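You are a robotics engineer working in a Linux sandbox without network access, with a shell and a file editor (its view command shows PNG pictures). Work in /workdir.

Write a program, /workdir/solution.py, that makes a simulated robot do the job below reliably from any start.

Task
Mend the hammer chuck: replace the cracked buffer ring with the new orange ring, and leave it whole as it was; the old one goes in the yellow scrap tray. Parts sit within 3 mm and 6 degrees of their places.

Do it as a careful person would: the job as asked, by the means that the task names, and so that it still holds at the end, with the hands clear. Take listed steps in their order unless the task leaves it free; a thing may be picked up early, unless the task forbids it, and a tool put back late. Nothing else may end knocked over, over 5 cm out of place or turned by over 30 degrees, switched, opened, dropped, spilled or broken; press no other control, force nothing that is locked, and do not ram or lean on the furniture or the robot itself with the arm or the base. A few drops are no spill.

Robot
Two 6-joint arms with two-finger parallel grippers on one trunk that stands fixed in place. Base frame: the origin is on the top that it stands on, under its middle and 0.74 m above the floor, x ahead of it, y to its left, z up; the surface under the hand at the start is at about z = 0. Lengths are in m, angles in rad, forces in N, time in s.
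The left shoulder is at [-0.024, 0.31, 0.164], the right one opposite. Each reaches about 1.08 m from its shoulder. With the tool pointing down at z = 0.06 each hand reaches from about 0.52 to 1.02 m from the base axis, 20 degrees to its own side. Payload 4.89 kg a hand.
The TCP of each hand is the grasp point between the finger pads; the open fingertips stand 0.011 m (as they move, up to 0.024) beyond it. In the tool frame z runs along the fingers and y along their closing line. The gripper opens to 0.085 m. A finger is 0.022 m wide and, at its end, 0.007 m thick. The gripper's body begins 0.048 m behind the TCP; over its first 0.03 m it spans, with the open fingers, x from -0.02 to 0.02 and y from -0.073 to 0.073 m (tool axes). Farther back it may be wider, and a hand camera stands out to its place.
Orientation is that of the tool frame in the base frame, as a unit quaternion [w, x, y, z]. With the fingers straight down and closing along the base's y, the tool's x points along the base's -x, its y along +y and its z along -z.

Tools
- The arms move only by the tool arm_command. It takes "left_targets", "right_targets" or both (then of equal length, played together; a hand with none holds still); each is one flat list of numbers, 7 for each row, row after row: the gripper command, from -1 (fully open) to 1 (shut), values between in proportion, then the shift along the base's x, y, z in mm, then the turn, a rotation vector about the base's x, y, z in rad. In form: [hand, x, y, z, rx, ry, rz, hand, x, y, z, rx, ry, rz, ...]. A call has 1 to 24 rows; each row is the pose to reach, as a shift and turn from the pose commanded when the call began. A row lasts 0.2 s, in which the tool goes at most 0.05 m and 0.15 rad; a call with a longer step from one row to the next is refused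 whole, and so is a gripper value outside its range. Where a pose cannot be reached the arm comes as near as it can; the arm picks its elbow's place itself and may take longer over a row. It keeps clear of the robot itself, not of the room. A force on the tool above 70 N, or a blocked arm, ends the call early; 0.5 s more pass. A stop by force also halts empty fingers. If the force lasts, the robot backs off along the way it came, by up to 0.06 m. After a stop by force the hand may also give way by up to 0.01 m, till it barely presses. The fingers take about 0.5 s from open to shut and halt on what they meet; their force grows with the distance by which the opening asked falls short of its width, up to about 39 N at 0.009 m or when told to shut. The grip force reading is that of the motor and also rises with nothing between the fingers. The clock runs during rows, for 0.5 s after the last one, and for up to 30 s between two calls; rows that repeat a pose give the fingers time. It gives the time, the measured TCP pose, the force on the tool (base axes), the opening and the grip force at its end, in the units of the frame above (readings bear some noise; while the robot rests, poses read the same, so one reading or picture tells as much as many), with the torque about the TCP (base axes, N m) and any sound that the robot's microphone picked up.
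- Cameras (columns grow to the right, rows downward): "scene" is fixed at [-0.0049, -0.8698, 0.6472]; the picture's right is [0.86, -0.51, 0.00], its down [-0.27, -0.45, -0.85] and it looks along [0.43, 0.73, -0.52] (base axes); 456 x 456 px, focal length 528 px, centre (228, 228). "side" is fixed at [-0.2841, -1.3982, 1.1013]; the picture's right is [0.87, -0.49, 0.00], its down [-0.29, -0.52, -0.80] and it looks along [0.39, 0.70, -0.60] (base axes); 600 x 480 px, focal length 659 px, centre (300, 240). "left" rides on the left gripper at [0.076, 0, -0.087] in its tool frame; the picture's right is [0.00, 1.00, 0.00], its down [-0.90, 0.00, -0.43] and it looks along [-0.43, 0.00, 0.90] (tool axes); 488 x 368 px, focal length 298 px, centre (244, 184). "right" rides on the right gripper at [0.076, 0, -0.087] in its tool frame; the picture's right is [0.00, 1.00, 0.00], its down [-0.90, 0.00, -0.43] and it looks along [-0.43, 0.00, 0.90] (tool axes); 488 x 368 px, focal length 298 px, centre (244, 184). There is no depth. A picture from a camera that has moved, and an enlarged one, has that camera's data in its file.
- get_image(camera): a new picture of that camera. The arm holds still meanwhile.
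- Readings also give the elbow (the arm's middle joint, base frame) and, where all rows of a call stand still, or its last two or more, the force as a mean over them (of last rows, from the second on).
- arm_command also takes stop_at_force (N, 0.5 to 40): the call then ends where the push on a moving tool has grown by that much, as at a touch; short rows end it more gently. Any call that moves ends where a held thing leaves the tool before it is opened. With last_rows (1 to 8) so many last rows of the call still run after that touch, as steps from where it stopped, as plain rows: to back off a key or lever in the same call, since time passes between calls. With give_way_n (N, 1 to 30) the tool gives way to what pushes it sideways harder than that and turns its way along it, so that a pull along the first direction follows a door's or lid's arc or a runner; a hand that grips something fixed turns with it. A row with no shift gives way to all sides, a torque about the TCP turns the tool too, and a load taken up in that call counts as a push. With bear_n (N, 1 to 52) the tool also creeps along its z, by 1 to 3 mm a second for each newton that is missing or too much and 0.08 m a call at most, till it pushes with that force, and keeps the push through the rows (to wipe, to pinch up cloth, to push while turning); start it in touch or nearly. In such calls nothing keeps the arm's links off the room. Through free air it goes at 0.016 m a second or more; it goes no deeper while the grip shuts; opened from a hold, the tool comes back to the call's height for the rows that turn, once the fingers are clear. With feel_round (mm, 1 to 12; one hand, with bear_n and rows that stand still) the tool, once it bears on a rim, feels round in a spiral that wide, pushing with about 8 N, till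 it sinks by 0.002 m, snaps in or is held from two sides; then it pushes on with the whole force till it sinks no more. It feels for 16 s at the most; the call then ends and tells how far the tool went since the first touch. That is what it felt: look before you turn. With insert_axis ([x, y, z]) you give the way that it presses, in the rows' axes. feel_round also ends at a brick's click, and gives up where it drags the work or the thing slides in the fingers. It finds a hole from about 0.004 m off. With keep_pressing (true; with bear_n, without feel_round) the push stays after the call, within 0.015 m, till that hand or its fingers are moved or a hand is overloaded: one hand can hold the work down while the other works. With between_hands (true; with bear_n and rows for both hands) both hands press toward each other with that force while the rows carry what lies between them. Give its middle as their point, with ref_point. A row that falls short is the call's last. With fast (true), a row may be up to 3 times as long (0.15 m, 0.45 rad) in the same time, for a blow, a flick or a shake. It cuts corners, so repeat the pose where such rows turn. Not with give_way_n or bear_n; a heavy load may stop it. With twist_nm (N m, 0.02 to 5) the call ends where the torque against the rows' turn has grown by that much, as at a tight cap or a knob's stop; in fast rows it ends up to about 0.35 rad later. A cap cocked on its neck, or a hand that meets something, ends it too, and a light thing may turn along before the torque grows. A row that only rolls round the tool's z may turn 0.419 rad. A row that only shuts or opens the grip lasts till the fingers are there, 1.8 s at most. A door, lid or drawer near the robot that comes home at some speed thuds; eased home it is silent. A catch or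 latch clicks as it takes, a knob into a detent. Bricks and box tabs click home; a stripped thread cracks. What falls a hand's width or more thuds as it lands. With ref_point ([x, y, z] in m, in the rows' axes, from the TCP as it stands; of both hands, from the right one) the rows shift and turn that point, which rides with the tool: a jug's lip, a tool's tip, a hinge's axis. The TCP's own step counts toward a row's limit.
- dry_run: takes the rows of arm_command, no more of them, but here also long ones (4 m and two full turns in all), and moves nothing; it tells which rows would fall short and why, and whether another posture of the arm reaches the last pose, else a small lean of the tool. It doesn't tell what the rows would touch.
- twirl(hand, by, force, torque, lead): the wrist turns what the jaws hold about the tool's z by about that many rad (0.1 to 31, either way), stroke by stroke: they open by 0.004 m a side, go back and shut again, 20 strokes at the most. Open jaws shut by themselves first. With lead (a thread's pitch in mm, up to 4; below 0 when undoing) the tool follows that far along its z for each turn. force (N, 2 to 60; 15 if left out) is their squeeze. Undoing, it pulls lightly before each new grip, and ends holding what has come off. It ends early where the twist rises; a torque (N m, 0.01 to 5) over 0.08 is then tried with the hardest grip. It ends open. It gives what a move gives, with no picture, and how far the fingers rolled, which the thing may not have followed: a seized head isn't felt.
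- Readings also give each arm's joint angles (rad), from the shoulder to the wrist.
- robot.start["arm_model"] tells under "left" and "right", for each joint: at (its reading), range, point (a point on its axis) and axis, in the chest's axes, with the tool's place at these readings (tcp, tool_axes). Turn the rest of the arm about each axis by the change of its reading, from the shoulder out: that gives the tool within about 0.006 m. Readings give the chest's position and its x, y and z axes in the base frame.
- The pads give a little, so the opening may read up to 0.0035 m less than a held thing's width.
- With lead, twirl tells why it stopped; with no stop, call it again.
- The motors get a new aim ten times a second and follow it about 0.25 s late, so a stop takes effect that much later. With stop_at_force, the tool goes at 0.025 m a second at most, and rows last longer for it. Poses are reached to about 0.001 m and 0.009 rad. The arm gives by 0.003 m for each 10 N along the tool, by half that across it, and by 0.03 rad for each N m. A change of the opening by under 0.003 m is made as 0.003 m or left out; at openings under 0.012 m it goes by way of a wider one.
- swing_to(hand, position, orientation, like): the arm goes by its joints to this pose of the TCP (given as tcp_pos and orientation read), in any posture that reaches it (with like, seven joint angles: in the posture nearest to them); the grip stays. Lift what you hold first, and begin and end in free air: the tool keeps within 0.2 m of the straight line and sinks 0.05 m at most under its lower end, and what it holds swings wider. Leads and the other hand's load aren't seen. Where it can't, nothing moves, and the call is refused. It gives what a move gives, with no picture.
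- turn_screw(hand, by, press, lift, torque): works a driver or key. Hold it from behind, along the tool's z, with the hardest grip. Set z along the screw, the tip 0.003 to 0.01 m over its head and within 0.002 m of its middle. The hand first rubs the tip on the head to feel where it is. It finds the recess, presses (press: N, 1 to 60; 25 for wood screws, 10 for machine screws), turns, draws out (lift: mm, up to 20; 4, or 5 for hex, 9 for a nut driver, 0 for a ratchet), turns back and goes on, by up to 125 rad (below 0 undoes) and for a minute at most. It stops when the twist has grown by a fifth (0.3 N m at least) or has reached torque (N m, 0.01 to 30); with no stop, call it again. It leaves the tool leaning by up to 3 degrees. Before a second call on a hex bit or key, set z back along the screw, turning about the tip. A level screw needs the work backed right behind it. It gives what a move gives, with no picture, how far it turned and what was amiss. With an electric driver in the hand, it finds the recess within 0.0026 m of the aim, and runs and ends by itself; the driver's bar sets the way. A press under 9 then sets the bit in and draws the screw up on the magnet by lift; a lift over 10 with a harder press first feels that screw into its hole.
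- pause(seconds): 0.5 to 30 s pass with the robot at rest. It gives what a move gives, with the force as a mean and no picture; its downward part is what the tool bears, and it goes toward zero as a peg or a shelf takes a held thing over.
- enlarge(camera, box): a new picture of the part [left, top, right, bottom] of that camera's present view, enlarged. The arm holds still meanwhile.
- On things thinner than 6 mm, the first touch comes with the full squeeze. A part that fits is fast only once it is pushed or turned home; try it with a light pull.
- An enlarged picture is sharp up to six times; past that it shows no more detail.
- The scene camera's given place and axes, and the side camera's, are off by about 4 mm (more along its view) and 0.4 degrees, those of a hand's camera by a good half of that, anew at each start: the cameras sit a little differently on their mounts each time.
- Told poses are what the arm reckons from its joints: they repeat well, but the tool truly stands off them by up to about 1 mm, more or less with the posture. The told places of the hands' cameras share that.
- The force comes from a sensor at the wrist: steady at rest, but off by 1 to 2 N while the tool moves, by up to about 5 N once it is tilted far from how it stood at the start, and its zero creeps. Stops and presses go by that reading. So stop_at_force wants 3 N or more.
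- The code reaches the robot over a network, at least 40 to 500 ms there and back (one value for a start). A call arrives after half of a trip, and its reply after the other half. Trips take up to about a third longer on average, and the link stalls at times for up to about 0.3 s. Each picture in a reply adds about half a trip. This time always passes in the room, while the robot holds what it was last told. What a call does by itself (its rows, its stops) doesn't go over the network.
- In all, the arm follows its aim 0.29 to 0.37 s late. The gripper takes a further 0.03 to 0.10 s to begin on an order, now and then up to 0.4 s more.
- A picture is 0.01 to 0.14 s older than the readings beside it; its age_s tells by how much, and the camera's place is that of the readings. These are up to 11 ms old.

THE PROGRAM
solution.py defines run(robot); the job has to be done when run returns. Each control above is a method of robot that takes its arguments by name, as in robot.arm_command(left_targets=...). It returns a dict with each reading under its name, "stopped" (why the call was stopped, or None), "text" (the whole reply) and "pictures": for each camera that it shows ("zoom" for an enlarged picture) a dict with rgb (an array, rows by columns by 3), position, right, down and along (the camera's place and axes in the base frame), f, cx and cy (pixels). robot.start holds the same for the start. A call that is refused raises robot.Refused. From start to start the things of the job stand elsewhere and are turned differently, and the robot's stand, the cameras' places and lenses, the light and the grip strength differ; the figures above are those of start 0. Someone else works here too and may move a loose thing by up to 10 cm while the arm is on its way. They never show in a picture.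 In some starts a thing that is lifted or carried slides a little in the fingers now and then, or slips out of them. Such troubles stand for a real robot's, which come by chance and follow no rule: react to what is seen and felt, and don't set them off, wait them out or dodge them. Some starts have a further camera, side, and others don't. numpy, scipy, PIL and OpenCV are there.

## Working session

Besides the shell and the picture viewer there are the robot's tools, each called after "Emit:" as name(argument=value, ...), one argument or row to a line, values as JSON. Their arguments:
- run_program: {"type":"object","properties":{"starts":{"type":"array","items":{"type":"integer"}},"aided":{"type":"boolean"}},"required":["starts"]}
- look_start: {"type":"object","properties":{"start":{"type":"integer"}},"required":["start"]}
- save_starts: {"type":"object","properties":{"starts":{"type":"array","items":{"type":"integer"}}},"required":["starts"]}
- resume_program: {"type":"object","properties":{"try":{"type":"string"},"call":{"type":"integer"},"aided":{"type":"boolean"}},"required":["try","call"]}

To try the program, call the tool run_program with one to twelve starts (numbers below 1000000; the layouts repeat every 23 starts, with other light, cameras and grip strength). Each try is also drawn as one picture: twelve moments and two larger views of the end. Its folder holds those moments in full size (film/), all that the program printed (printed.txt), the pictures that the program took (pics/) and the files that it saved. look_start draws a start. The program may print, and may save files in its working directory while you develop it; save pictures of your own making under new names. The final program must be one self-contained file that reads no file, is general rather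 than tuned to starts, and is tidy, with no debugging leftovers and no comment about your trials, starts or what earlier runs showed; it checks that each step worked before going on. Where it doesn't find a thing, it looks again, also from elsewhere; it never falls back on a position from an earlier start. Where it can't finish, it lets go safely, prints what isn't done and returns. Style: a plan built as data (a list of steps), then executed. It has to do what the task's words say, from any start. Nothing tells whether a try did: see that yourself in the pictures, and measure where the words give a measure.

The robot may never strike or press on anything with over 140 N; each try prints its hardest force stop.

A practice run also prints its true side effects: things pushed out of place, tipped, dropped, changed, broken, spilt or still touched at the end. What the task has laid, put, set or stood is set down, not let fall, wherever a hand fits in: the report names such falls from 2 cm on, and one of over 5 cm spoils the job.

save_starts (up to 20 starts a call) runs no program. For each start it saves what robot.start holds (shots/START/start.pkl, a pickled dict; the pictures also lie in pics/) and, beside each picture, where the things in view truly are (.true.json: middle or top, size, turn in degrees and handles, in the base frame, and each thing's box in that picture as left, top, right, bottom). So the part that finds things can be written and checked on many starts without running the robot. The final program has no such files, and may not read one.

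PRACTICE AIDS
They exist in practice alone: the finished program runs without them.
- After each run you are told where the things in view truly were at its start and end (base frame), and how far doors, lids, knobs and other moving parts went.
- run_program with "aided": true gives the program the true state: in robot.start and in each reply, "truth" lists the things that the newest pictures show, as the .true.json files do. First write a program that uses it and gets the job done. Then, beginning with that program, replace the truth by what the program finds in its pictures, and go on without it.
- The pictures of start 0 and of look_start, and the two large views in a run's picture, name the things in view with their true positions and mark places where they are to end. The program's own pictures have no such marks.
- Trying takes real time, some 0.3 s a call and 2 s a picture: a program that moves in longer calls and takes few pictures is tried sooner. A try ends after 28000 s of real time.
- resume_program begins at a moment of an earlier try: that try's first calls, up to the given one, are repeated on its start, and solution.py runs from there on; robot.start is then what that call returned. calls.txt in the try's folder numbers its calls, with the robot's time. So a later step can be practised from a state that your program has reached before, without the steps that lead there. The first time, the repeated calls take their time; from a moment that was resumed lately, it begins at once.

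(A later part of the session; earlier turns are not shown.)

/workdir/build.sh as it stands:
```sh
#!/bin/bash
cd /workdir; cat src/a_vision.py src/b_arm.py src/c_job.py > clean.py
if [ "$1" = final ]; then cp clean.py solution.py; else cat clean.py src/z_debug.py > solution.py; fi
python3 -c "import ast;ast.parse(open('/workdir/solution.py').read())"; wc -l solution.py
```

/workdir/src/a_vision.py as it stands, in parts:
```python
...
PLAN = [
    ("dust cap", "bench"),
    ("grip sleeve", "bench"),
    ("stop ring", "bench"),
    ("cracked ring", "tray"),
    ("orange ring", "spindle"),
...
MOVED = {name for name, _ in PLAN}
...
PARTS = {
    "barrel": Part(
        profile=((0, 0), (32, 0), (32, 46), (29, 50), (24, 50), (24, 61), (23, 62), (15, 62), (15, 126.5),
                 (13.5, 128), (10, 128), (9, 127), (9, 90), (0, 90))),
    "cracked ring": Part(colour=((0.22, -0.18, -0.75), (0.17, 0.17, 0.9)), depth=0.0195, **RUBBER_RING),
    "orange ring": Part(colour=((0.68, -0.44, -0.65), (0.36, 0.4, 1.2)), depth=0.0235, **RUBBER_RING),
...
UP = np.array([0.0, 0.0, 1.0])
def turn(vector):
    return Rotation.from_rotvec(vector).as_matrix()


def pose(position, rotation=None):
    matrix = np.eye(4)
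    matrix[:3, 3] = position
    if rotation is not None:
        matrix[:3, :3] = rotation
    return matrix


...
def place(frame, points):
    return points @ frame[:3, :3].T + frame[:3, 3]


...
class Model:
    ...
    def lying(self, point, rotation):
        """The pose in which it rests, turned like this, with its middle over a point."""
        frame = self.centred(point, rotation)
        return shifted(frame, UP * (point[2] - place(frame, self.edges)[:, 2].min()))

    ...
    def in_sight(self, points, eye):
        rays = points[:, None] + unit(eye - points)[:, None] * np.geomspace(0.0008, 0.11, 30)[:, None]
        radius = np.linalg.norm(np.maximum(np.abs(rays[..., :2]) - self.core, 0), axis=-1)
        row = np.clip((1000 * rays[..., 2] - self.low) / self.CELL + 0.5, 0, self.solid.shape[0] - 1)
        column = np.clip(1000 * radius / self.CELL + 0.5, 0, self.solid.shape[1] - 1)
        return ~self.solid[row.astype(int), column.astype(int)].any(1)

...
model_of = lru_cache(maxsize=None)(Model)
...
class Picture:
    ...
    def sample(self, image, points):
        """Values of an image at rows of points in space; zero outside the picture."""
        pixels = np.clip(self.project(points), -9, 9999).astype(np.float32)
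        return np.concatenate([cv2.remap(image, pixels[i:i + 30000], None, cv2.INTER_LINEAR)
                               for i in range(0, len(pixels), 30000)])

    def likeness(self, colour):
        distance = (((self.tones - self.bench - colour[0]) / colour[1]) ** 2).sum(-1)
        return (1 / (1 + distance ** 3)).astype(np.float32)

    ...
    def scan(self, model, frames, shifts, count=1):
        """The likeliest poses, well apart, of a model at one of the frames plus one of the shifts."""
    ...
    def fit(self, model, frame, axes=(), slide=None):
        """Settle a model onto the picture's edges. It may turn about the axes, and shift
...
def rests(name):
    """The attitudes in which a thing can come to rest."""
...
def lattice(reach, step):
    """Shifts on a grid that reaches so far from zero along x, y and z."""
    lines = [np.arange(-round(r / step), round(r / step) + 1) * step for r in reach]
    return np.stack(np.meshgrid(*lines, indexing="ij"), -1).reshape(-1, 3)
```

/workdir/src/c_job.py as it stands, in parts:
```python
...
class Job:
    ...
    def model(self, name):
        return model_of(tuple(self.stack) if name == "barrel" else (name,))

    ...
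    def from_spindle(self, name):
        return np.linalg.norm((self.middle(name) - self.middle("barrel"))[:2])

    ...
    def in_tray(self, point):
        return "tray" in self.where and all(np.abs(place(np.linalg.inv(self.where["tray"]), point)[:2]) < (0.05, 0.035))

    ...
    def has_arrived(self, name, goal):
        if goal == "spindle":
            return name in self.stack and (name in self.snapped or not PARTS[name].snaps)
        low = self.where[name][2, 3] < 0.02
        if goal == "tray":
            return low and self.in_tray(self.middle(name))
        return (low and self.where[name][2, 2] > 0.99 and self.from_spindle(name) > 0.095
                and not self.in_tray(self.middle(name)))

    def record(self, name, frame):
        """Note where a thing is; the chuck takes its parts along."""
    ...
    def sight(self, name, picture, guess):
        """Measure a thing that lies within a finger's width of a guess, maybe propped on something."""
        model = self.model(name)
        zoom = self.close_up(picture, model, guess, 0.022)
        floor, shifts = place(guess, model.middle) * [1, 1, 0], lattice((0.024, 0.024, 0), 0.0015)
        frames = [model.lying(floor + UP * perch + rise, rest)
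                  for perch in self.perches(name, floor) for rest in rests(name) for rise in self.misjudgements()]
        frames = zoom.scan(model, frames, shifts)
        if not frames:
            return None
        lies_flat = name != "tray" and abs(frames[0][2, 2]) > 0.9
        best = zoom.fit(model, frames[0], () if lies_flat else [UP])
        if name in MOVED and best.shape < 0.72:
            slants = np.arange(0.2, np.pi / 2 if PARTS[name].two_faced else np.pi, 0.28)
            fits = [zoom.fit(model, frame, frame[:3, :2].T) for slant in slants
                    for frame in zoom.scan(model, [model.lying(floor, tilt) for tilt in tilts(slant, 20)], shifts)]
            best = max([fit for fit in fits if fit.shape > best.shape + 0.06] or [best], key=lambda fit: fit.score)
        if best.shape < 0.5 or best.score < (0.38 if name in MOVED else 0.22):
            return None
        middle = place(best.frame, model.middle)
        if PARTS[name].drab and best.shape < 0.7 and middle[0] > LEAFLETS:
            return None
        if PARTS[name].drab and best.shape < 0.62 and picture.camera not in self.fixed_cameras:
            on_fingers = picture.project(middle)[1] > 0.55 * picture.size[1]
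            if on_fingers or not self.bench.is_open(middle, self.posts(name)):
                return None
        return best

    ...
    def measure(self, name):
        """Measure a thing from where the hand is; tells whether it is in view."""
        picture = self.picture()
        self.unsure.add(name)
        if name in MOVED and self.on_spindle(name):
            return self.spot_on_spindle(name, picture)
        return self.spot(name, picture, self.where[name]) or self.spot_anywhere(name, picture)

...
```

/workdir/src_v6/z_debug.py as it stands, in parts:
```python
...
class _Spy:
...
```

```bash
cd /workdir && grep -v "^fit\|dry" runs/074_start95/log.txt | cut -c1-220 | head -120; ls runs/074_start95/pics | head -60 | tr '\n' ' '
```

```text
   #1 get_image right
   #2 enlarge right
spot_on_spindle ['cracked ring'] True (370.9 -345.3 123.7) az0.47 ERR(-0.1 0.7 -0.3) tilt62 1 0.7s
take_over [] (None, 'right') 0.0s
   #3 t227 r (380.7 -354.5 189.5) F [0.3, 0.3, -0.7] w60.7 gf0.2   
choose ['cracked ring'] (370.9 -345.3 140.2) yaw -0.78 tilt (0.0 -0.0 0.0) 0.1s
   #5 t231 r (370.9 -345.2 189.9) F [0.5, 0.0, 0.4] w60.7 gf0.0   
   #6 get_image right
   #7 enlarge right
spot_on_spindle ['cracked ring'] True (371.1 -345.3 122.9) az0.48 ERR(0.1 0.7 -1.1) tilt62 1 0.7s
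   #8 t233 r (370.9 -345.1 189.5) F [0.4, 0.2, 0.7] w60.7 gf0.0   
   #9 t237 r (371.3 -345.3 139.3) F [0.0, 0.5, 0.4] w60.7 gf0.1 {'stop_at_force': 7}  
   #10 t239 r (371.2 -345.5 139.3) F [-0.5, 0.0, 0.5] w48.0 gf3.2   
   #11 t242 r (371.1 -345.5 163.3) F [0.0, 0.6, -0.8] w46.7 gf0.3 {'stop_at_force': 8}  
   #12 t243 r (371.1 -345.5 163.1) F [0.0, 0.4, -0.5] w41.5 gf0.1  stopped in row 3 (right hand): the held thing left the tool; the commanded pose is now the 
   #13 t244 r (370.8 -345.2 189.8) F [0.0, 0.5, -0.6] w41.5 gf0.1   
   #14 t246 r (370.8 -345.2 189.8) F [-0.1, 0.3, -0.5] w41.5 gf0.1   
   #15 get_image right
   #16 enlarge right
   #17 enlarge right
look_in_hand [] TROUBLE it is not seen between the fingers
pick ['cracked ring'] TROUBLE it is not seen between the fingers
   #18 t248 r (370.8 -345.2 189.8) F [-0.1, 0.4, -0.5] w41.5 gf0.1   
   #19 get_image right
   #20 enlarge right
   #21 enlarge right
look_in_hand [] TROUBLE it is not seen between the fingers
   #22 t251 r (370.8 -345.2 189.7) F [0.1, 0.5, -0.4] w0.0 gf25.0   
   #23 t253 r (370.8 -345.2 189.7) F [0.2, 0.2, -0.4] w60.5 gf0.1   
   #24 get_image right
   #25 enlarge right
spot_on_spindle ['cracked ring'] False (370.6 -344.8 173.3) az0.48 ERR(35.6 -66.8 149.3) tilt90 1 0.2s
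take_over [] (None, 'right') 0.0s
   #27 t256 r (380.4 -354.6 190.8) F [0.0, 0.6, 0.0] w60.7 gf0.0   
   #28 get_image right
   #29 enlarge right
spot_on_spindle ['cracked ring'] False (370.5 -344.8 173.3) az0.48 ERR(35.5 -66.8 149.3) tilt90 1 0.2s
   #30 enlarge right
   #31 enlarge right
   #32 enlarge right
take_over [] (None, 'right') 0.0s
   #33 t264 r (380.4 -354.5 190.8) F [-0.1, 0.5, 0.0] w60.7 gf0.1   
choose ['cracked ring'] (334.8 -277.6 40.4) yaw -1.70 tilt (0.0 -0.0 0.0) 0.1s
   #35 t268 r (335.2 -277.2 189.4) F [0.3, -0.2, 0.3] w60.5 gf0.0   
   #36 get_image right
   #37 enlarge right
spot ['cracked ring'] True (335.1 -276.7 23.9) az0.00 ERR(0.1 1.3 -0.1) tilt90 1 0.3s
   #38 t273 r (334.8 -277.0 90.3) F [0.3, 0.3, 0.3] w60.5 gf0.1 {'stop_at_force': 7}  
   #39 get_image right
   #40 enlarge right
spot ['cracked ring'] True (335.5 -277.0 23.9) az0.00 ERR(0.5 1.0 -0.1) tilt90 1 0.3s
   #41 t275 r (334.8 -277.0 90.4) F [0.1, 0.4, 0.5] w60.5 gf0.1   
   #42 t280 r (336.2 -277.1 40.8) F [0.2, 0.1, 0.7] w60.5 gf0.1 {'stop_at_force': 7}  
   #43 t282 r (336.3 -277.1 41.1) F [0.0, 0.2, 1.7] w42.0 gf3.3   
   #44 t286 r (336.0 -277.2 189.9) F [0.2, 0.3, -0.6] w42.0 gf3.8   
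   #45 t287 r (336.1 -277.2 189.8) F [0.3, 0.1, -0.7] w42.0 gf3.5   
   #46 get_image right
   #47 enlarge right
look_in_hand [] cracked ring hold (-6.5 0.0 17.0) lean 90.2 w42.0 ERR(1.3 0.1 -0.7) tilt90 0.6s
   #48 t290 r (336.1 -277.2 189.5) F [0.5, 0.4, -0.6] w29.3 gf27.5   
   #49 get_image right
   #50 enlarge right
look_in_hand [] cracked ring hold (-6.8 -0.0 19.5) lean 90.0 w29.3 ERR(1.0 0.0 0.0) tilt90 0.6s
pick ['cracked ring'] (None, 'right') 2.0s
choose ['cracked ring', 'tray'] (170.9 -601.2 47.7) yaw -1.47 tilt (8.8 5.4 -0.0) 0.1s
   #52 t296 r (176.0 -650.6 189.7) F [0.6, 0.2, -0.2] w29.3 gf27.5   
   #53 get_image right
   #54 enlarge right
spot ['tray'] True (168.5 -597.3 15.0) az1.00 ERR(-0.5 0.7 0.0) tilt0 1 0.4s
choose ['cracked ring', 'tray'] (170.4 -600.5 47.7) yaw -1.46 tilt (8.8 5.4 -0.0) 0.1s
   #56 t299 r (176.0 -650.5 189.7) F [0.6, 0.1, -0.1] w29.3 gf27.9   
   #57 get_image right
   #58 enlarge right
spot ['tray'] True (168.5 -597.2 15.0) az1.00 ERR(-0.5 0.8 0.0) tilt0 1 0.4s
   #59 t301 r (179.6 -616.0 190.1) F [0.2, -0.1, -0.4] w29.3 gf27.8   
   #60 t306 r (170.5 -600.1 98.1) F [0.0, 0.6, 0.1] w29.3 gf28.2 {'stop_at_force': 8}  
   #61 t311 r (170.6 -601.0 46.9) F [-0.6, 0.4, 1.1] w29.3 gf27.8 {'stop_at_force': 4} stopped in row 21 (right hand): the force on the tool changed by as much as was asked; the 
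   #62 t312 r (170.8 -600.3 46.6) F [-0.2, 0.9, -0.1] w56.5 gf0.0   
   #63 t316 r (170.9 -600.1 190.3) F [-0.2, 0.8, -0.3] w56.5 gf0.1   
   #64 t318 r (180.4 -616.2 190.0) F [0.0, 0.5, 0.1] w56.5 gf0.1   
discard [] (None, 'right') 1.1s
   #65 get_image right
   #66 enlarge right
spot ['tray'] True (168.5 -597.7 15.0) az1.00 ERR(-0.5 0.3 -0.0) tilt0 1 0.4s
   #67 get_image right
   #68 enlarge right
spot ['cracked ring'] False (168.7 -597.9 27.7) az0.16 ERR(1.7 -2.9 -0.3) tilt90 1 0.3s
   #69 enlarge right
   #70 enlarge right
   #71 enlarge right
take_over [] (None, 'right') 0.0s
   #73 t327 r (379.9 -354.6 190.3) F [0.6, -0.3, 0.2] w56.5 gf0.0   
   #74 get_image right
   #75 enlarge right
spot_on_spindle ['cracked ring'] False (168.7 -597.9 27.7) az0.16 ERR(1.7 -2.9 -0.3) tilt90 1 0.2s
   #76 enlarge right
   #77 enlarge right
   #78 get_image scene
   #79 enlarge scene
   #80 enlarge scene
   #81 enlarge scene
take_over [] (None, 'right') 0.0s
   #83 t338 r (177.4 -617.4 329.5) F [0.8, 0.2, -0.1] w56.5 gf0.0   
   #84 get_image right
   #85 enlarge right
spot ['cracked ring'] False (166.7 -600.0 27.9) az0.00 ERR(-0.3 -5.0 -0.1) tilt90 1 0.3s
   #86 enlarge right
   #87 enlarge right
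   #88 enlarge right
take_over [] (None, 'right') 0.0s
   #90 t342 r (177.3 -617.7 329.9) F [0.4, 0.0, 0.0] w56.5 gf0.1   
   #91 get_image right
   #92 enlarge right
spot ['cracked ring'] False (166.7 -600.0 27.9) az0.00 ERR(-0.3 -5.0 -0.1) tilt90 1 1.3s
   #93 enlarge right
   #94 get_image side
   #95 enlarge side
   #96 enlarge side
   #97 enlarge side
take_over [] (None, 'right') 0.0s
176_right.json 176_right.png 177_zoom.json 177_zoom.png 182_right.json 182_right.png 183_zoom.json 183_zoom.png 192_right.json 192_right.png 193_zoom.json 193_zoom.png 194_zoom.json 194_zoom.png 196_right.json 196_right.png 197_zoom.json 197_zoom.png 198_zoom.json 198_zoom.png 201_right.json 201_right.png 202_zoom.json 202_zoom.png 205_right.json 205_right.png 206_zoom.json 206_zoom.png 207_zoom.json 207_zoom.png 209_zoom.json 209_zoom.png 210_zoom.json 210_zoom.png 214_right.json 214_right.png 215_zoom.json 215_zoom.png 218_right.json 218_right.png 219_zoom.json 219_zoom.png 225_right.json 225_right.png 226_zoom.json 226_zoom.png 229_right.json 229_right.png 230_zoom.json 230_zoom.png 233_right.json 233_right.png 234_zoom.json 234_zoom.png 237_right.json 237_right.png 238_zoom.json 238_zoom.png 246_right.json 246_right.png 
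```

View /workdir/runs/074_start95/film.png

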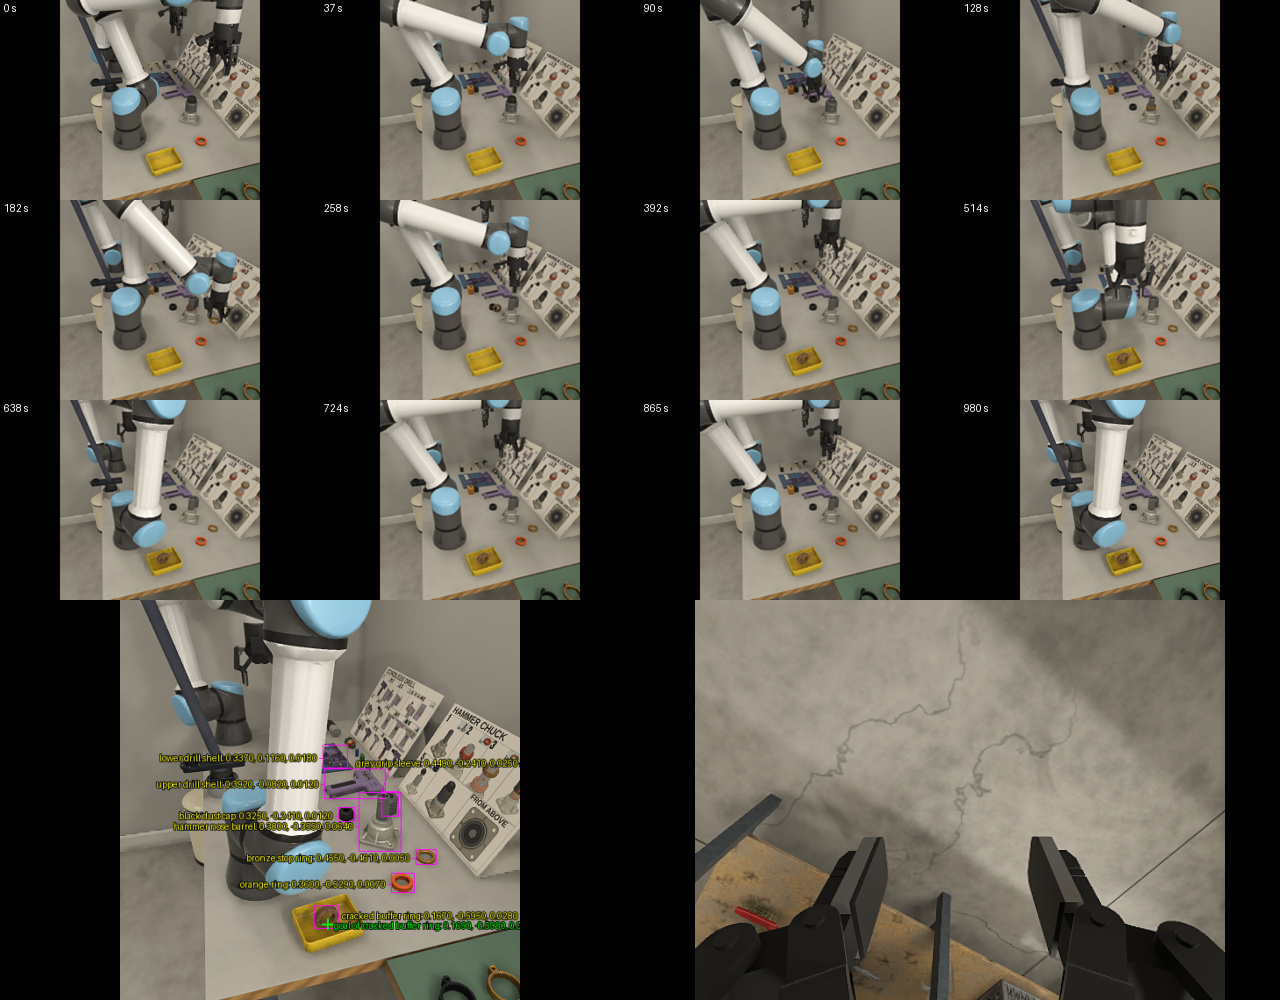

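```bash
cd /workdir && awk '/#67 get_image/,/#69 enlarge/' runs/074_start95/log.txt | cut -c1-200; awk '/#84 get_image/,/#86 enlarge/' runs/074_start95/log.txt | cut -c1-200;  awk '/#91 get_image/,/#93 enlarge/' runs/074_start95/log.txt | cut -c1-200; cat src/a_vision.py | sed -n 1,200p
```

```text
   #67 get_image right
   #68 enlarge right
fit [] (167.2 -601.1 29.3) shape 0.83 col 0.35 az0.000 0.1s
spot ['cracked ring'] False (168.7 -597.9 27.7) az0.16 ERR(1.7 -2.9 -0.3) tilt90 1 0.3s
   #69 enlarge right
   #84 get_image right
   #85 enlarge right
fit [] (166.7 -600.8 29.5) shape 0.78 col 0.42 az0.000 0.1s
spot ['cracked ring'] False (166.7 -600.0 27.9) az0.00 ERR(-0.3 -5.0 -0.1) tilt90 1 0.3s
   #86 enlarge right
   #91 get_image right
   #92 enlarge right
fit [] (167.2 -602.3 23.8) shape 0.45 col 0.64 az0.000 0.1s
fit [] (166.2 -598.3 12.8) shape 0.14 col 0.22 az0.967 0.1s
fit [] (168.2 -605.0 12.5) shape 0.15 col 0.39 az0.867 0.1s
fit [] (166.6 -604.3 29.9) shape 0.17 col 0.40 az0.736 0.1s
fit [] (166.3 -583.5 36.9) shape 0.26 col 0.58 az0.514 0.1s
fit [] (165.7 -589.3 25.8) shape 0.30 col 0.70 az0.252 0.1s
spot ['cracked ring'] False (166.7 -600.0 27.9) az0.00 ERR(-0.3 -5.0 -0.1) tilt90 1 1.3s
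   #93 enlarge right
"""Mend the hammer chuck: swap its cracked buffer ring for the new orange one.

The chuck is a stack on an upright spindle: buffer ring, stop ring, grip sleeve, dust cap.
PLAN lists where each part has to go. Every step measures the part in the hand camera,
carries it, and looks again to see that it arrived; a part that was lost is searched for.
Lengths are in metres, but for the profiles of the parts; poses are 4 x 4 matrices.
"""
from contextlib import suppress
from dataclasses import dataclass
from functools import lru_cache
from itertools import islice

import cv2
import numpy as np
from scipy.optimize import least_squares, minimize
from scipy.spatial.transform import Rotation

PLAN = [
    ("dust cap", "bench"),
    ("grip sleeve", "bench"),
    ("stop ring", "bench"),
    ("cracked ring", "tray"),
    ("orange ring", "spindle"),
    ("stop ring", "spindle"),
    ("grip sleeve", "spindle"),
    ("dust cap", "spindle"),
]
MOVED = {name for name, _ in PLAN}


# ---------------------------------------------------------------- the things of the job

@dataclass(frozen=True)
class Part:
    profile: tuple           # outline (radius, height) in mm, anticlockwise from the foot
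    colour: tuple = None     # (middle, spread) of log(R/G), log(B/G), log(G), against the bench
    seat: float = 0.0        # height of its foot in the assembled chuck
    depth: float = 0.0       # height of the TCP over its foot when it is gripped
    grip: float = 0.0        # opening at which a soft part is held and stays round
    snug: float = 0.0        # how much narrower it is carried, where that grip is too light to trust
    push: float = 0.0        # force with which it is pressed onto its seat, or pulled off
    snaps: bool = False      # a push fit, which is heard to go home
    two_faced: bool = False  # may go on either way up
    drab: bool = False       # has the colour of shadows and clutter, so its edges must fit the better
    core: tuple = (0, 0)     # half sides in mm of the rectangle round which the profile runs

    @property
    def radius(self):
        return max(r for r, _ in self.profile) / 1000

    @property
    def height(self):
        return max(z for _, z in self.profile) / 1000


RUBBER_RING = dict(
    profile=((16.6, 0), (22.4, 0), (24, 1.8), (24, 12.2), (22.4, 14), (16.6, 14), (15.5, 12.6), (15.5, 1.4)),
    seat=0.062, grip=0.0468, snug=0.0054, push=8, two_faced=True)
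PARTS = {
    "barrel": Part(
        profile=((0, 0), (32, 0), (32, 46), (29, 50), (24, 50), (24, 61), (23, 62), (15, 62), (15, 126.5),
                 (13.5, 128), (10, 128), (9, 127), (9, 90), (0, 90))),
    "cracked ring": Part(colour=((0.22, -0.18, -0.75), (0.17, 0.17, 0.9)), depth=0.0195, **RUBBER_RING),
    "orange ring": Part(colour=((0.68, -0.44, -0.65), (0.36, 0.4, 1.2)), depth=0.0235, **RUBBER_RING),
    "stop ring": Part(
        profile=((16.3, 0), (23, 0), (23.5, 0.5), (23.5, 8.5), (23, 9), (16.3, 9), (15.5, 8.1), (15.5, 0.9)),
        colour=((0.24, -0.57, -0.4), (0.17, 0.33, 1.2)), seat=0.076, depth=0.023, push=8, two_faced=True),
    "grip sleeve": Part(
        profile=((25, 0), (29, 0), (29, 42.4), (25, 50), (16.4, 50), (15.4, 48.6), (15.4, 27.5), (25, 27.5)),
        colour=((-0.02, 0.03, -0.95), (0.13, 0.14, 0.75)), seat=0.058, depth=0.035, push=12, drab=True),
    "dust cap": Part(
        profile=((15.5, 0), (22, 0), (22, 14), (20, 21), (16, 24), (10, 24), (9, 23), (9, 20), (15.5, 20)),
        colour=((0, 0.03, -1.4), (0.14, 0.15, 0.85)), seat=0.108, depth=0.0245, grip=0.0415,
        push=28, snaps=True, drab=True),
    "tray": Part(
        profile=((0, 0), (10, 0), (10, 30), (7, 30), (7, 4), (0, 4)), core=(50, 35),
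        colour=((0.16, -1.05, -0.35), (0.16, 0.65, 1.0))),
}
ASSEMBLED = ("barrel", "cracked ring", "stop ring", "grip sleeve", "dust cap")
TRAY_FLOOR = 0.004
SPINDLE_WIDTH = 0.03
THREADING_PINCH = 0.0006  # how far a rubber ring stays squashed while it goes over the spindle's tip
RUBBER_STIFFNESS = 1500   # N/m, of a ring that one finger pushes against the spindle


# ---------------------------------------------------------------- poses

UP = np.array([0.0, 0.0, 1.0])


def turn(vector):
    return Rotation.from_rotvec(vector).as_matrix()


def pose(position, rotation=None):
    matrix = np.eye(4)
    matrix[:3, 3] = position
    if rotation is not None:
        matrix[:3, :3] = rotation
    return matrix


def shifted(frame, shift):
    return pose(frame[:3, 3] + shift, frame[:3, :3])


def at_height(frame, height):
    return shifted(frame, UP * (height - frame[2, 3]))


def place(frame, points):
    return points @ frame[:3, :3].T + frame[:3, 3]


def unit(vectors):
    return vectors / (np.linalg.norm(vectors, axis=-1, keepdims=True) + 1e-12)


def wrap(angle):
    return (angle + np.pi) % (2 * np.pi) - np.pi


def swing(start, end):
    """The shortest turn, as a rotation vector, from one direction to another."""
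    normal = np.cross(start, end)
    return unit(normal) * np.arctan2(np.linalg.norm(normal), start @ end)


# ---------------------------------------------------------------- seeing

class Model:
    """The edges and the coloured skin of some parts; others may stand with them and hide them."""

    CELL = 0.25  # mm

    def __init__(self, names, others=()):
        foot = min(PARTS[name].seat for name in names)
        outlines = {name: np.array(PARTS[name].profile) + [0, 1000 * (PARTS[name].seat - foot)]
                    for name in names + others}
        self.core = np.array(PARTS[names[0]].core) / 1000
        self.low = min(outline[:, 1].min() for outline in outlines.values()) - 2
        solid = np.zeros((600, 200), np.uint8)
        for outline in outlines.values():
            cv2.fillPoly(solid, [np.round((outline - [0, self.low]) / self.CELL).astype(np.int32)], 1)
        self.solid = cv2.erode(solid, np.ones((3, 3), np.uint8)) > 0
        self.sides = np.vstack([np.hstack([outlines[name], np.roll(outlines[name], -1, 0)])
                                for name in names]) / 1000
        rims = [self.rim(r, z, 48) for r, z in self.sides[:, :2] if r > 0]
        self.edges, self.tangents = (np.vstack(column) for column in zip(*rims))
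        self.skins = {}
        for name in names if len(names) == 1 or not others else ():   # of a covered stack only edges count
            following = np.roll(outlines[name], -1, 0)
            middles = (outlines[name] + following)[np.linalg.norm(following - outlines[name], axis=1) > 4] / 2000
            if PARTS[name].colour and (name == names[-1] or not PARTS[name].two_faced):   # nor do covered rings
                self.skins[name] = np.vstack([self.rim(r, z, 12)[0] for r, z in middles])
        top = self.sides[:, 1].max()
        self.middle = np.array([0, 0, top / 2])
        self.size = np.hypot(self.sides[:, 0].max() + np.hypot(*self.core), top / 2)

    def rim(self, radius, height, count):
        """Points and tangents of the curve that one point of the profile sweeps."""
        angles = (np.arange(count) + 0.5) * 2 * np.pi / count
        out = np.column_stack([np.cos(angles), np.sin(angles)])
        if self.core.any():
            corners = np.sign(out[count // 8::count // 4]) * self.core
            shares = (np.arange(count // 4)[:, None] + 0.5) / (count // 4)
            spans = np.roll(corners, -1, 0) - corners
            out = np.repeat(unit(spans[:, ::-1] * [1, -1]), count // 4, 0)
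            flat = (corners[:, None] + shares * spans[:, None]).reshape(-1, 2) + radius * out
        else:
            flat = radius * out
        return (np.column_stack([flat, np.full(count, height)]),
                np.column_stack([-out[:, 1], out[:, 0], np.zeros(count)]))

    def centred(self, middle, rotation):
        return pose(middle - rotation @ self.middle, rotation)

    def lying(self, point, rotation):
        """The pose in which it rests, turned like this, with its middle over a point."""
        frame = self.centred(point, rotation)
        return shifted(frame, UP * (point[2] - place(frame, self.edges)[:, 2].min()))

    def flanks(self, eye):
        """Points and tangents of the straight lines along which round faces turn out of sight."""
        points, tangents = [np.zeros((0, 3))], [np.zeros((0, 3))]
        for r0, z0, r1, z1 in self.sides:
            if z1 - z0 < 0.005 or self.core.any():
                continue
            cosine = (r0 + (r1 - r0) * (eye[2] - z0) / (z1 - z0)) / (np.hypot(*eye[:2]) + 1e-9)
            for sign in (-1, 1) if abs(cosine) < 1 else ():
                angle = np.arctan2(eye[1], eye[0]) + sign * np.arccos(cosine)
                ends = [np.array([r * np.cos(angle), r * np.sin(angle), z]) for r, z in ((r0, z0), (r1, z1))]
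                points.append(np.linspace(*ends, int((z1 - z0) / 0.003) + 2)[1:-1])
                tangents.append(np.tile(unit(ends[1] - ends[0]), (len(points[-1]), 1)))
        return np.vstack(points), np.vstack(tangents)

    def in_sight(self, points, eye):
        rays = points[:, None] + unit(eye - points)[:, None] * np.geomspace(0.0008, 0.11, 30)[:, None]
        radius = np.linalg.norm(np.maximum(np.abs(rays[..., :2]) - self.core, 0), axis=-1)
        row = np.clip((1000 * rays[..., 2] - self.low) / self.CELL + 0.5, 0, self.solid.shape[0] - 1)
```

```bash
cd /workdir && cat src/a_vision.py | sed -n 200,360p; ls runs/074_start95/pics | grep png | sed -n 14,40p | tr '\n' ' '
```

```text
        row = np.clip((1000 * rays[..., 2] - self.low) / self.CELL + 0.5, 0, self.solid.shape[0] - 1)
        column = np.clip(1000 * radius / self.CELL + 0.5, 0, self.solid.shape[1] - 1)
        return ~self.solid[row.astype(int), column.astype(int)].any(1)

    def outline(self, frame, camera):
        """The edges that a camera sees of the model at this pose, in the model's axes."""
        eye = place(np.linalg.inv(frame), camera)
        points, tangents = (np.vstack(pair) for pair in zip((self.edges, self.tangents), self.flanks(eye)))
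        seen = self.in_sight(points, eye)
        return points[seen], tangents[seen]


model_of = lru_cache(maxsize=None)(Model)


@dataclass
class Sighting:
    frame: np.ndarray   # pose of the thing's foot
    shape: float        # how well the picture's edges follow the model's, at most 1
    colour: float       # share of its skin that has the right colour
    eye: np.ndarray     # pose of the camera

    @property
    def score(self):
        return self.shape * self.colour


class Picture:
    def __init__(self, shot, camera=None, mount=np.eye(4), bench=None):
        self.camera = camera
        axes = np.column_stack([shot["right"], shot["down"], shot["along"]])
        self.frame = pose(shot["position"], axes) @ mount
        self.focal, self.centre = shot["f"], np.array([shot["cx"], shot["cy"]]) - 0.5
        self.log = np.log(np.asarray(shot["rgb"], np.float32) + 8)
        self.size = np.array(self.log.shape[1::-1])
        red, green, blue = cv2.split(cv2.GaussianBlur(self.log, (0, 0), 0.8))
        self.tones = np.dstack([red - green, blue - green, green])
        self.bench = self.commonest_grey() if bench is None else bench

    def commonest_grey(self):
        tones = self.tones[::4, ::4].reshape(-1, 3)
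        neutral = (np.abs(tones[:, :2]).max(1) < 0.35) & (np.abs(tones[:, :2].sum(1)) < 0.2)   # warm or cool, not green
        grey = tones[neutral & (tones[:, 2] > np.percentile(tones[:, 2], 40))]
        return np.median(grey if len(grey) else tones, axis=0)

    def project(self, points):
        local = (points - self.frame[:3, 3]) @ self.frame[:3, :3]
        return self.centre + self.focal * local[..., :2] / np.maximum(local[..., 2:], 1e-4)

    def scale(self, point):
        """Pixels to a metre at this point."""
        return self.focal / np.linalg.norm(point - self.frame[:3, 3])

    def sample(self, image, points):
        """Values of an image at rows of points in space; zero outside the picture."""
        pixels = np.clip(self.project(points), -9, 9999).astype(np.float32)
        return np.concatenate([cv2.remap(image, pixels[i:i + 30000], None, cv2.INTER_LINEAR)
                               for i in range(0, len(pixels), 30000)])

    def likeness(self, colour):
        distance = (((self.tones - self.bench - colour[0]) / colour[1]) ** 2).sum(-1)
        return (1 / (1 + distance ** 3)).astype(np.float32)

    def edge_field(self, blur, sharp=False):
        """Edge normals as doubled angles, of unit length or (sharp) longest on the edge's crest."""
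        smooth = cv2.GaussianBlur(self.log, (0, 0), blur)
        dy, dx = (blur * slope for slope in np.gradient(smooth, axis=(0, 1)))
        xx, yy, xy = (dx * dx).sum(-1), (dy * dy).sum(-1), (dx * dy).sum(-1)
        weight = (xx + yy + 0.02 ** 2) ** (-0.75 if sharp else -1.0)
        return np.dstack([(xx - yy) * weight, 2 * xy * weight]).astype(np.float32)

    def edge_normals(self, frame, points, tangents):
        run = unit(self.project(place(frame, points + 1e-4 * tangents)) - self.project(place(frame, points)))
        return np.column_stack([run[:, 1] ** 2 - run[:, 0] ** 2, -2 * run[:, 0] * run[:, 1]])

    def colour_share(self, model, frame, shifts):
        share = np.ones(len(shifts))
        for name, skin in model.skins.items():
            seen = skin[model.in_sight(skin, place(np.linalg.inv(frame), self.frame[:3, 3]))]
            if len(seen) >= 6:
                likeness = self.likeness(PARTS[name].colour)
                share = np.minimum(share, self.sample(likeness, place(frame, seen) + shifts[:, None]).mean(1))
        return share

    def scan(self, model, frames, shifts, count=1):
        """The likeliest poses, well apart, of a model at one of the frames plus one of the shifts."""
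        step = np.linalg.norm(shifts[1] - shifts[0])
        field = self.edge_field(np.clip(0.4 * step * self.scale(frames[0][:3, 3] + shifts.mean(0)), 1, 4))
        likeness = {name: self.likeness(PARTS[name].colour) for name in list(model.skins)[-1:]}
        found = []
        for frame in frames:
            share = np.ones(len(shifts))
            for name, image in likeness.items():
                share = self.sample(image, place(frame, model.skins[name][::5]) + shifts[:, None]).mean(1)
            likely = np.flatnonzero(share > max(0.3, 0.6 * share.max()))
            blocks = np.round(shifts[likely] / 0.04) @ [1, 1e3, 1e6]
            for block in np.unique(blocks):
                group = likely[blocks == block]
                middle = shifted(frame, shifts[group].mean(0))
                points, tangents = model.outline(middle, self.frame[:3, 3])
                if len(points):
                    edges = self.sample(field, place(frame, points) + shifts[group][:, None])
                    score = (edges * self.edge_normals(middle, points, tangents)).sum(-1).mean(1) * share[group]
                    found.append((score.max(), shifted(frame, shifts[group[score.argmax()]])))
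        best = []
        for _, frame in sorted(found, key=lambda entry: -entry[0]):
            if len(best) < count and all(np.linalg.norm(frame[:3, 3] - other[:3, 3]) > 0.03 for other in best):
                best.append(frame)
        return best

    def fit(self, model, frame, axes=(), slide=None):
        """Settle a model onto the picture's edges. It may turn about the axes, and shift
        freely or only along slide."""
        scale = self.scale(frame[:3, 3])
        spins = np.reshape(axes, (-1, 3)) / model.size / 1000
        ray = unit(place(frame, model.middle) - self.frame[:3, 3])
        ways = (np.eye(3) + 3 * np.outer(ray, ray) if slide is None else slide[None]) / 1000
        for blur in (max(1.2, 0.0007 * scale), max(0.9, 0.00025 * scale)):
            start, field = frame, self.edge_field(blur, sharp=True)
            points, tangents = model.outline(start, self.frame[:3, 3])
            if len(points) < 10:
                return Sighting(frame, 0, 0, self.frame)
            normals = self.edge_normals(start, points, tangents)

            def moved(x):
                rotation = turn(x[len(ways):] @ spins) @ start[:3, :3]
                return model.centred(place(start, model.middle) + x[:len(ways)] @ ways, rotation)

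            def misfit(x):
                return 1e-4 * x @ x - (self.sample(field, place(moved(x), points)[None]) * normals).sum(-1).mean()

            freedoms = len(ways) + len(spins)
            simplex = np.vstack([np.zeros(freedoms), np.eye(freedoms)]) * 1000 * blur / scale
            frame = moved(minimize(misfit, simplex[0], method="Nelder-Mead",
                                   options={"initial_simplex": simplex, "xatol": 0.02, "fatol": 1e-4}).x)
        shape = (self.sample(self.edge_field(blur), place(frame, points)[None]) * normals).sum(-1).mean()
        return Sighting(frame, shape, self.colour_share(model, frame, np.zeros((1, 3)))[0], self.frame)


def rests(name):
    """The attitudes in which a thing can come to rest."""
    if name == "barrel":
        return [np.eye(3)]
    if name == "tray":
        return [turn(UP * yaw) for yaw in np.arange(0, np.pi, 0.13)]
    upright = [np.eye(3)] if PARTS[name].two_faced else [np.eye(3), turn([np.pi, 0, 0])]
    yaws = np.arange(0, len(upright) * np.pi, np.pi / 20)
    return upright + [turn(UP * yaw) @ turn([0, np.pi / 2, 0]) for yaw in yaws]


def tilts(angle, count=8):
    """Turns by this angle about level axes all round."""
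    return [turn(angle * np.array([np.cos(yaw), np.sin(yaw), 0])) for yaw in np.arange(count) * 2 * np.pi / count]


def lattice(reach, step):
    """Shifts on a grid that reaches so far from zero along x, y and z."""
    lines = [np.arange(-round(r / step), round(r / step) + 1) * step for r in reach]
    return np.stack(np.meshgrid(*lines, indexing="ij"), -1).reshape(-1, 3)
206_zoom.png 207_zoom.png 209_zoom.png 210_zoom.png 214_right.png 215_zoom.png 218_right.png 219_zoom.png 225_right.png 226_zoom.png 229_right.png 230_zoom.png 233_right.png 234_zoom.png 237_right.png 238_zoom.png 246_right.png 247_zoom.png 248_right.png 249_zoom.png 250_zoom.png 251_zoom.png 252_zoom.png 256_right.png 257_zoom.png 258_zoom.png 259_zoom.png 
```

```bash
cd /workdir && python3 -c "
from PIL import Image
ims=[Image.open('runs/074_start95/pics/%s.png'%n).convert('RGB').resize((360,360)) for n in ['226_zoom','230_zoom','234_zoom','238_zoom','247_zoom','249_zoom']]
m=Image.new('RGB',(1080,720))
for i,im in enumerate(ims): m.paste(im,(360*(i%3),360*(i//3)))
m.save('m.png')"
```

```text
(no output)
```

View /workdir/m.png

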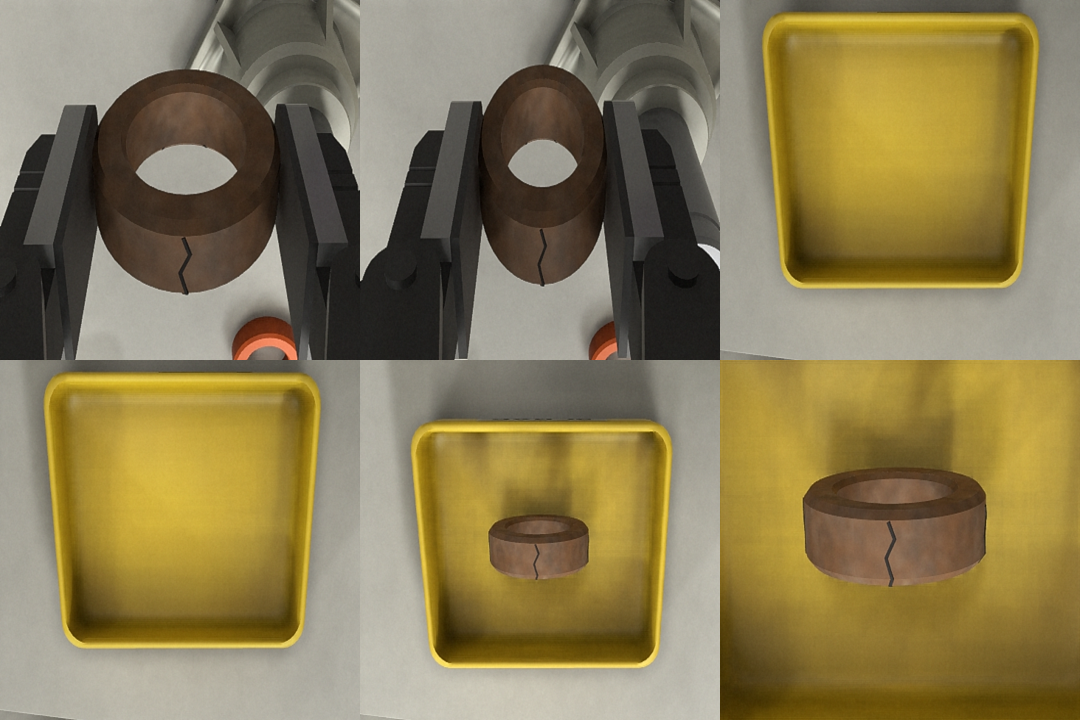

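```bash
cd /workdir && cat > t_tone.py <<'EOF'
import json,numpy as np
from PIL import Image
exec(open('src/a_vision.py').read())
def load(n,b=None):
    j=json.load(open('runs/074_start95/pics/%s.json'%n)); j['rgb']=np.array(Image.open('runs/074_start95/pics/%s.png'%n).convert('RGB')); return Picture(j,None,pose([.001,-.0003,.0024],turn([-.0006,.0003,.0007])),b)
p=load('248_right'); z=load('249_zoom',p.bench); print('bench',p.bench, load('225_right').bench, load('246_right').bench)
H,W=z.tones.shape[:2]
for u,v in [(.42,.52),(.6,.52),(.5,.35),(.5,.42),(.3,.4),(.68,.5)]:
    t=z.tones[int(v*H)-3:int(v*H)+3,int(u*W)-3:int(u*W)+3].mean((0,1))-p.bench; print((u,v),t.round(2), z.likeness(PARTS['cracked ring'].colour)[int(v*H),int(u*W)].round(2))
m=model_of(('cracked ring',))
fr=z.scan(m,[m.lying(np.array([.167,-.597,0.004]),r) for r in rests('cracked ring')],lattice((.02,.02,0),.0015))
f=z.fit(m,fr[0],[UP]); print(f.shape,f.colour)
skin=m.skins['cracked ring']; seen=skin[m.in_sight(skin,place(np.linalg.inv(f.frame),z.frame[:3,3]))]
print((z.sample(z.tones,place(f.frame,seen)[None])[0]-p.bench).round(2))
EOF
python3 t_tone.py
```

```text
bench [ 0.01285577 -0.06486344  5.130232  ] [ 0.01417899 -0.06311822  5.105853  ] [ 0.01275635 -0.06455612  5.172074  ]
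(0.42, 0.52) [ 0.25 -0.19 -0.37] 0.99
(0.6, 0.52) [ 0.26 -0.19 -0.52] 1.0
(0.5, 0.35) [ 0.23 -0.17 -0.44] 1.0
(0.5, 0.42) [ 0.28 -0.29 -0.9 ] 0.97
(0.3, 0.4) [ 0.28 -0.31 -0.88] 0.88
(0.68, 0.5) [ 0.28 -0.24 -0.63] 0.99
0.8321747296760331 0.35008737444877625
[[ 0.18 -0.48 -0.7 ]
 [ 0.26 -0.22 -0.57]
 [ 0.25 -0.19 -0.42]
 [ 0.18 -0.15 -0.49]
 [ 0.29 -0.23 -0.67]
 [ 0.22 -0.25 -0.88]
 [ 0.29 -0.51 -0.91]
 [ 0.29 -0.45 -0.94]
 [ 0.31 -0.46 -0.96]
 [ 0.29 -0.44 -0.92]
 [ 0.28 -0.38 -0.97]
 [ 0.3  -0.34 -1.04]
 [ 0.26 -0.34 -0.92]
 [ 0.33 -0.47 -1.08]
 [ 0.32 -0.47 -1.  ]
 [ 0.32 -0.48 -0.93]
 [ 0.3  -0.46 -0.91]
 [ 0.33 -0.6  -0.99]]
```

View /workdir/runs/074_start95/pics/248_right.png

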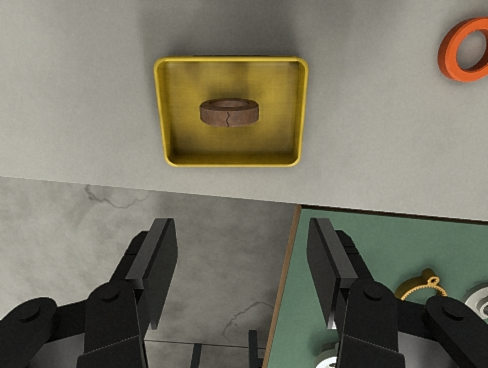

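```bash
cd /workdir && python3 - <<'EOF'
s=open('src/c_job.py').read()
old='''        if best.shape < 0.5 or best.score < (0.38 if name in MOVED else 0.22):
            return None
        middle = place(best.frame, model.middle)
'''
new='''        middle = place(best.frame, model.middle)
        scrapped = (name, "tray") in PLAN and self.in_tray(middle)   # there it is tinged with yellow
        if best.shape < 0.5 or best.score < (0.38 if name in MOVED and not scrapped else 0.22):
            return None
'''
assert s.count(old)==1; s=s.replace(old,new)
old='''        low = self.where[name][2, 3] < 0.02
        if goal == "tray":
            return low and self.in_tray(self.middle(name))
        return (low and self.where[name][2, 2] > 0.99 and self.from_spindle(name) > 0.095
                and not self.in_tray(self.middle(name)))
'''
new='''        if goal == "tray":
            return self.in_tray(self.middle(name)) and self.middle(name)[2] < PARTS["tray"].height + 0.002
        return (self.where[name][2, 3] < 0.02 and self.where[name][2, 2] > 0.99 and self.from_spindle(name) > 0.095
                and not self.in_tray(self.middle(name)))
'''
assert s.count(old)==1; s=s.replace(old,new)
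open('src/c_job.py','w').write(s)
EOF
cat > exp9.py <<'EOF'
import pickle
def run(robot):
    spy=_Spy(robot); now=robot.start
    spy.start=pickle.load(open('/workdir/shots/95/start.pkl','rb'))
    job=Job(spy)
    job.stack=['barrel']; job.record('barrel',pose([.3805,-.355,0]))
    for a in job.arms: a.reading=now
    job.arm=job.arms[0]; job.parked=[job.arms[1]]; job.arm.opening=job.arm.width
    job.record('tray',pose([.169,-.598,0],turn(UP*np.radians(-174))))
    job.arm.mount=pose([.001,-.0003,.0024],turn([-.0006,.0003,.0007])); job.record('cracked ring',pose([.169,-.598,0.01]))
    print(job.measure('cracked ring'), job.has_arrived('cracked ring','tray'), job.middle('cracked ring'))
EOF
cat src/a_vision.py src/b_arm.py src/c_job.py src/z_debug.py exp9.py > solution.py; sed -n 205,213p runs/074_start95/calls.txt
```

```text
205 305.8 s arm_command
206 310.6 s arm_command
207 312.2 s arm_command
208 316.2 s arm_command
209 317.7 s arm_command
210 317.8 s get_image
211 318.0 s enlarge
212 318.6 s get_image
213 318.8 s enlarge
```

Emit:
resume_program(
  try="074_start95",
  call=209,
  aided=true,
)

```text
start 95: the program ran to its end; ended at 318 s after 2 calls; force stops 0; side effects: none; picture: runs/075_start95/film.png
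truly, at the start (base frame, m): hammer nose barrel middle [0.381, -0.355, 0.064], turned -127.0 degrees; orange ring middle [0.36, -0.529, 0.007], turned -161.0 degrees; grey grip sleeve middle [0.381, -0.355, 0.083], turned -127.0 degrees; black dust cap middle [0.381, -0.355, 0.12], turned -127.0 degrees; scrap tray top [0.169, -0.598, 0.004], turned -174.0 degrees; upper drill shell middle [0.392, -0.082, 0.012], turned -90.0 degrees; drill battery middle [0.259, -0.035, 0.024], turned -90.0 degrees; grey terminal block middle [0.491, 0.015, 0.015], turned -90.0 degrees; hammer chuck leaflet middle [0.628, -0.346, 0.133], turned -90.0 degrees; lower drill shell middle [0.337, 0.116, 0.018], turned -90.0 degrees; green control board middle [0.491, 0.075, 0.016], turned -90.0 degrees; yellow scrap tray middle [0.169, -0.598, 0.015], turned -174.0 degrees; blue capacitor middle [0.491, 0.13, 0.015], turned -90.0 degrees; short bronze ring gear middle [0.416, -0.8, 0.007], turned -90.0 degrees; tall black ring gear middle [0.326, -0.8, 0.01], turned -90.0 degrees; cordless drill leaflet middle [0.637, 0.145, 0.133], turned -90.0 degrees
truly, at the end (base frame, m): hammer nose barrel middle [0.38, -0.355, 0.064], turned -127.0 degrees; orange ring middle [0.36, -0.529, 0.007], turned -161.0 degrees; bronze stop ring middle [0.455, -0.461, 0.005], turned -128.0 degrees; grey grip sleeve middle [0.449, -0.241, 0.025], turned -157.0 degrees; black dust cap middle [0.325, -0.241, 0.012], turned 173.0 degrees; cracked buffer ring middle [0.166, -0.594, 0.028], turned -174.0 degrees; scrap tray top [0.169, -0.598, 0.004], turned -174.0 degrees; yellow scrap tray middle [0.169, -0.598, 0.015], turned -174.0 degrees; tall black ring gear middle [0.326, -0.8, 0.01], turned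 -90.0 degrees; short bronze ring gear middle [0.416, -0.8, 0.007], turned -90.0 degrees; drill motor middle [0.494, 0.21, 0.018], turned -90.0 degrees; cordless drill leaflet middle [0.637, 0.145, 0.133], turned -90.0 degrees; blue capacitor middle [0.491, 0.13, 0.015], turned -90.0 degrees; lower drill shell middle [0.337, 0.116, 0.018], turned -90.0 degrees; gearbox housing middle [0.336, -0.92, 0.038], turned -90.0 degrees; green control board middle [0.491, 0.075, 0.016], turned -90.0 degrees
True True [ 0.16557584 -0.59395541  0.02794861]
```

```bash
cd /workdir && ./build.sh final && cp solution.py cand_v5.py && awk 'length>120' solution.py; python3 -m pyflakes solution.py 2>/dev/null
```

```text
1480 solution.py
```

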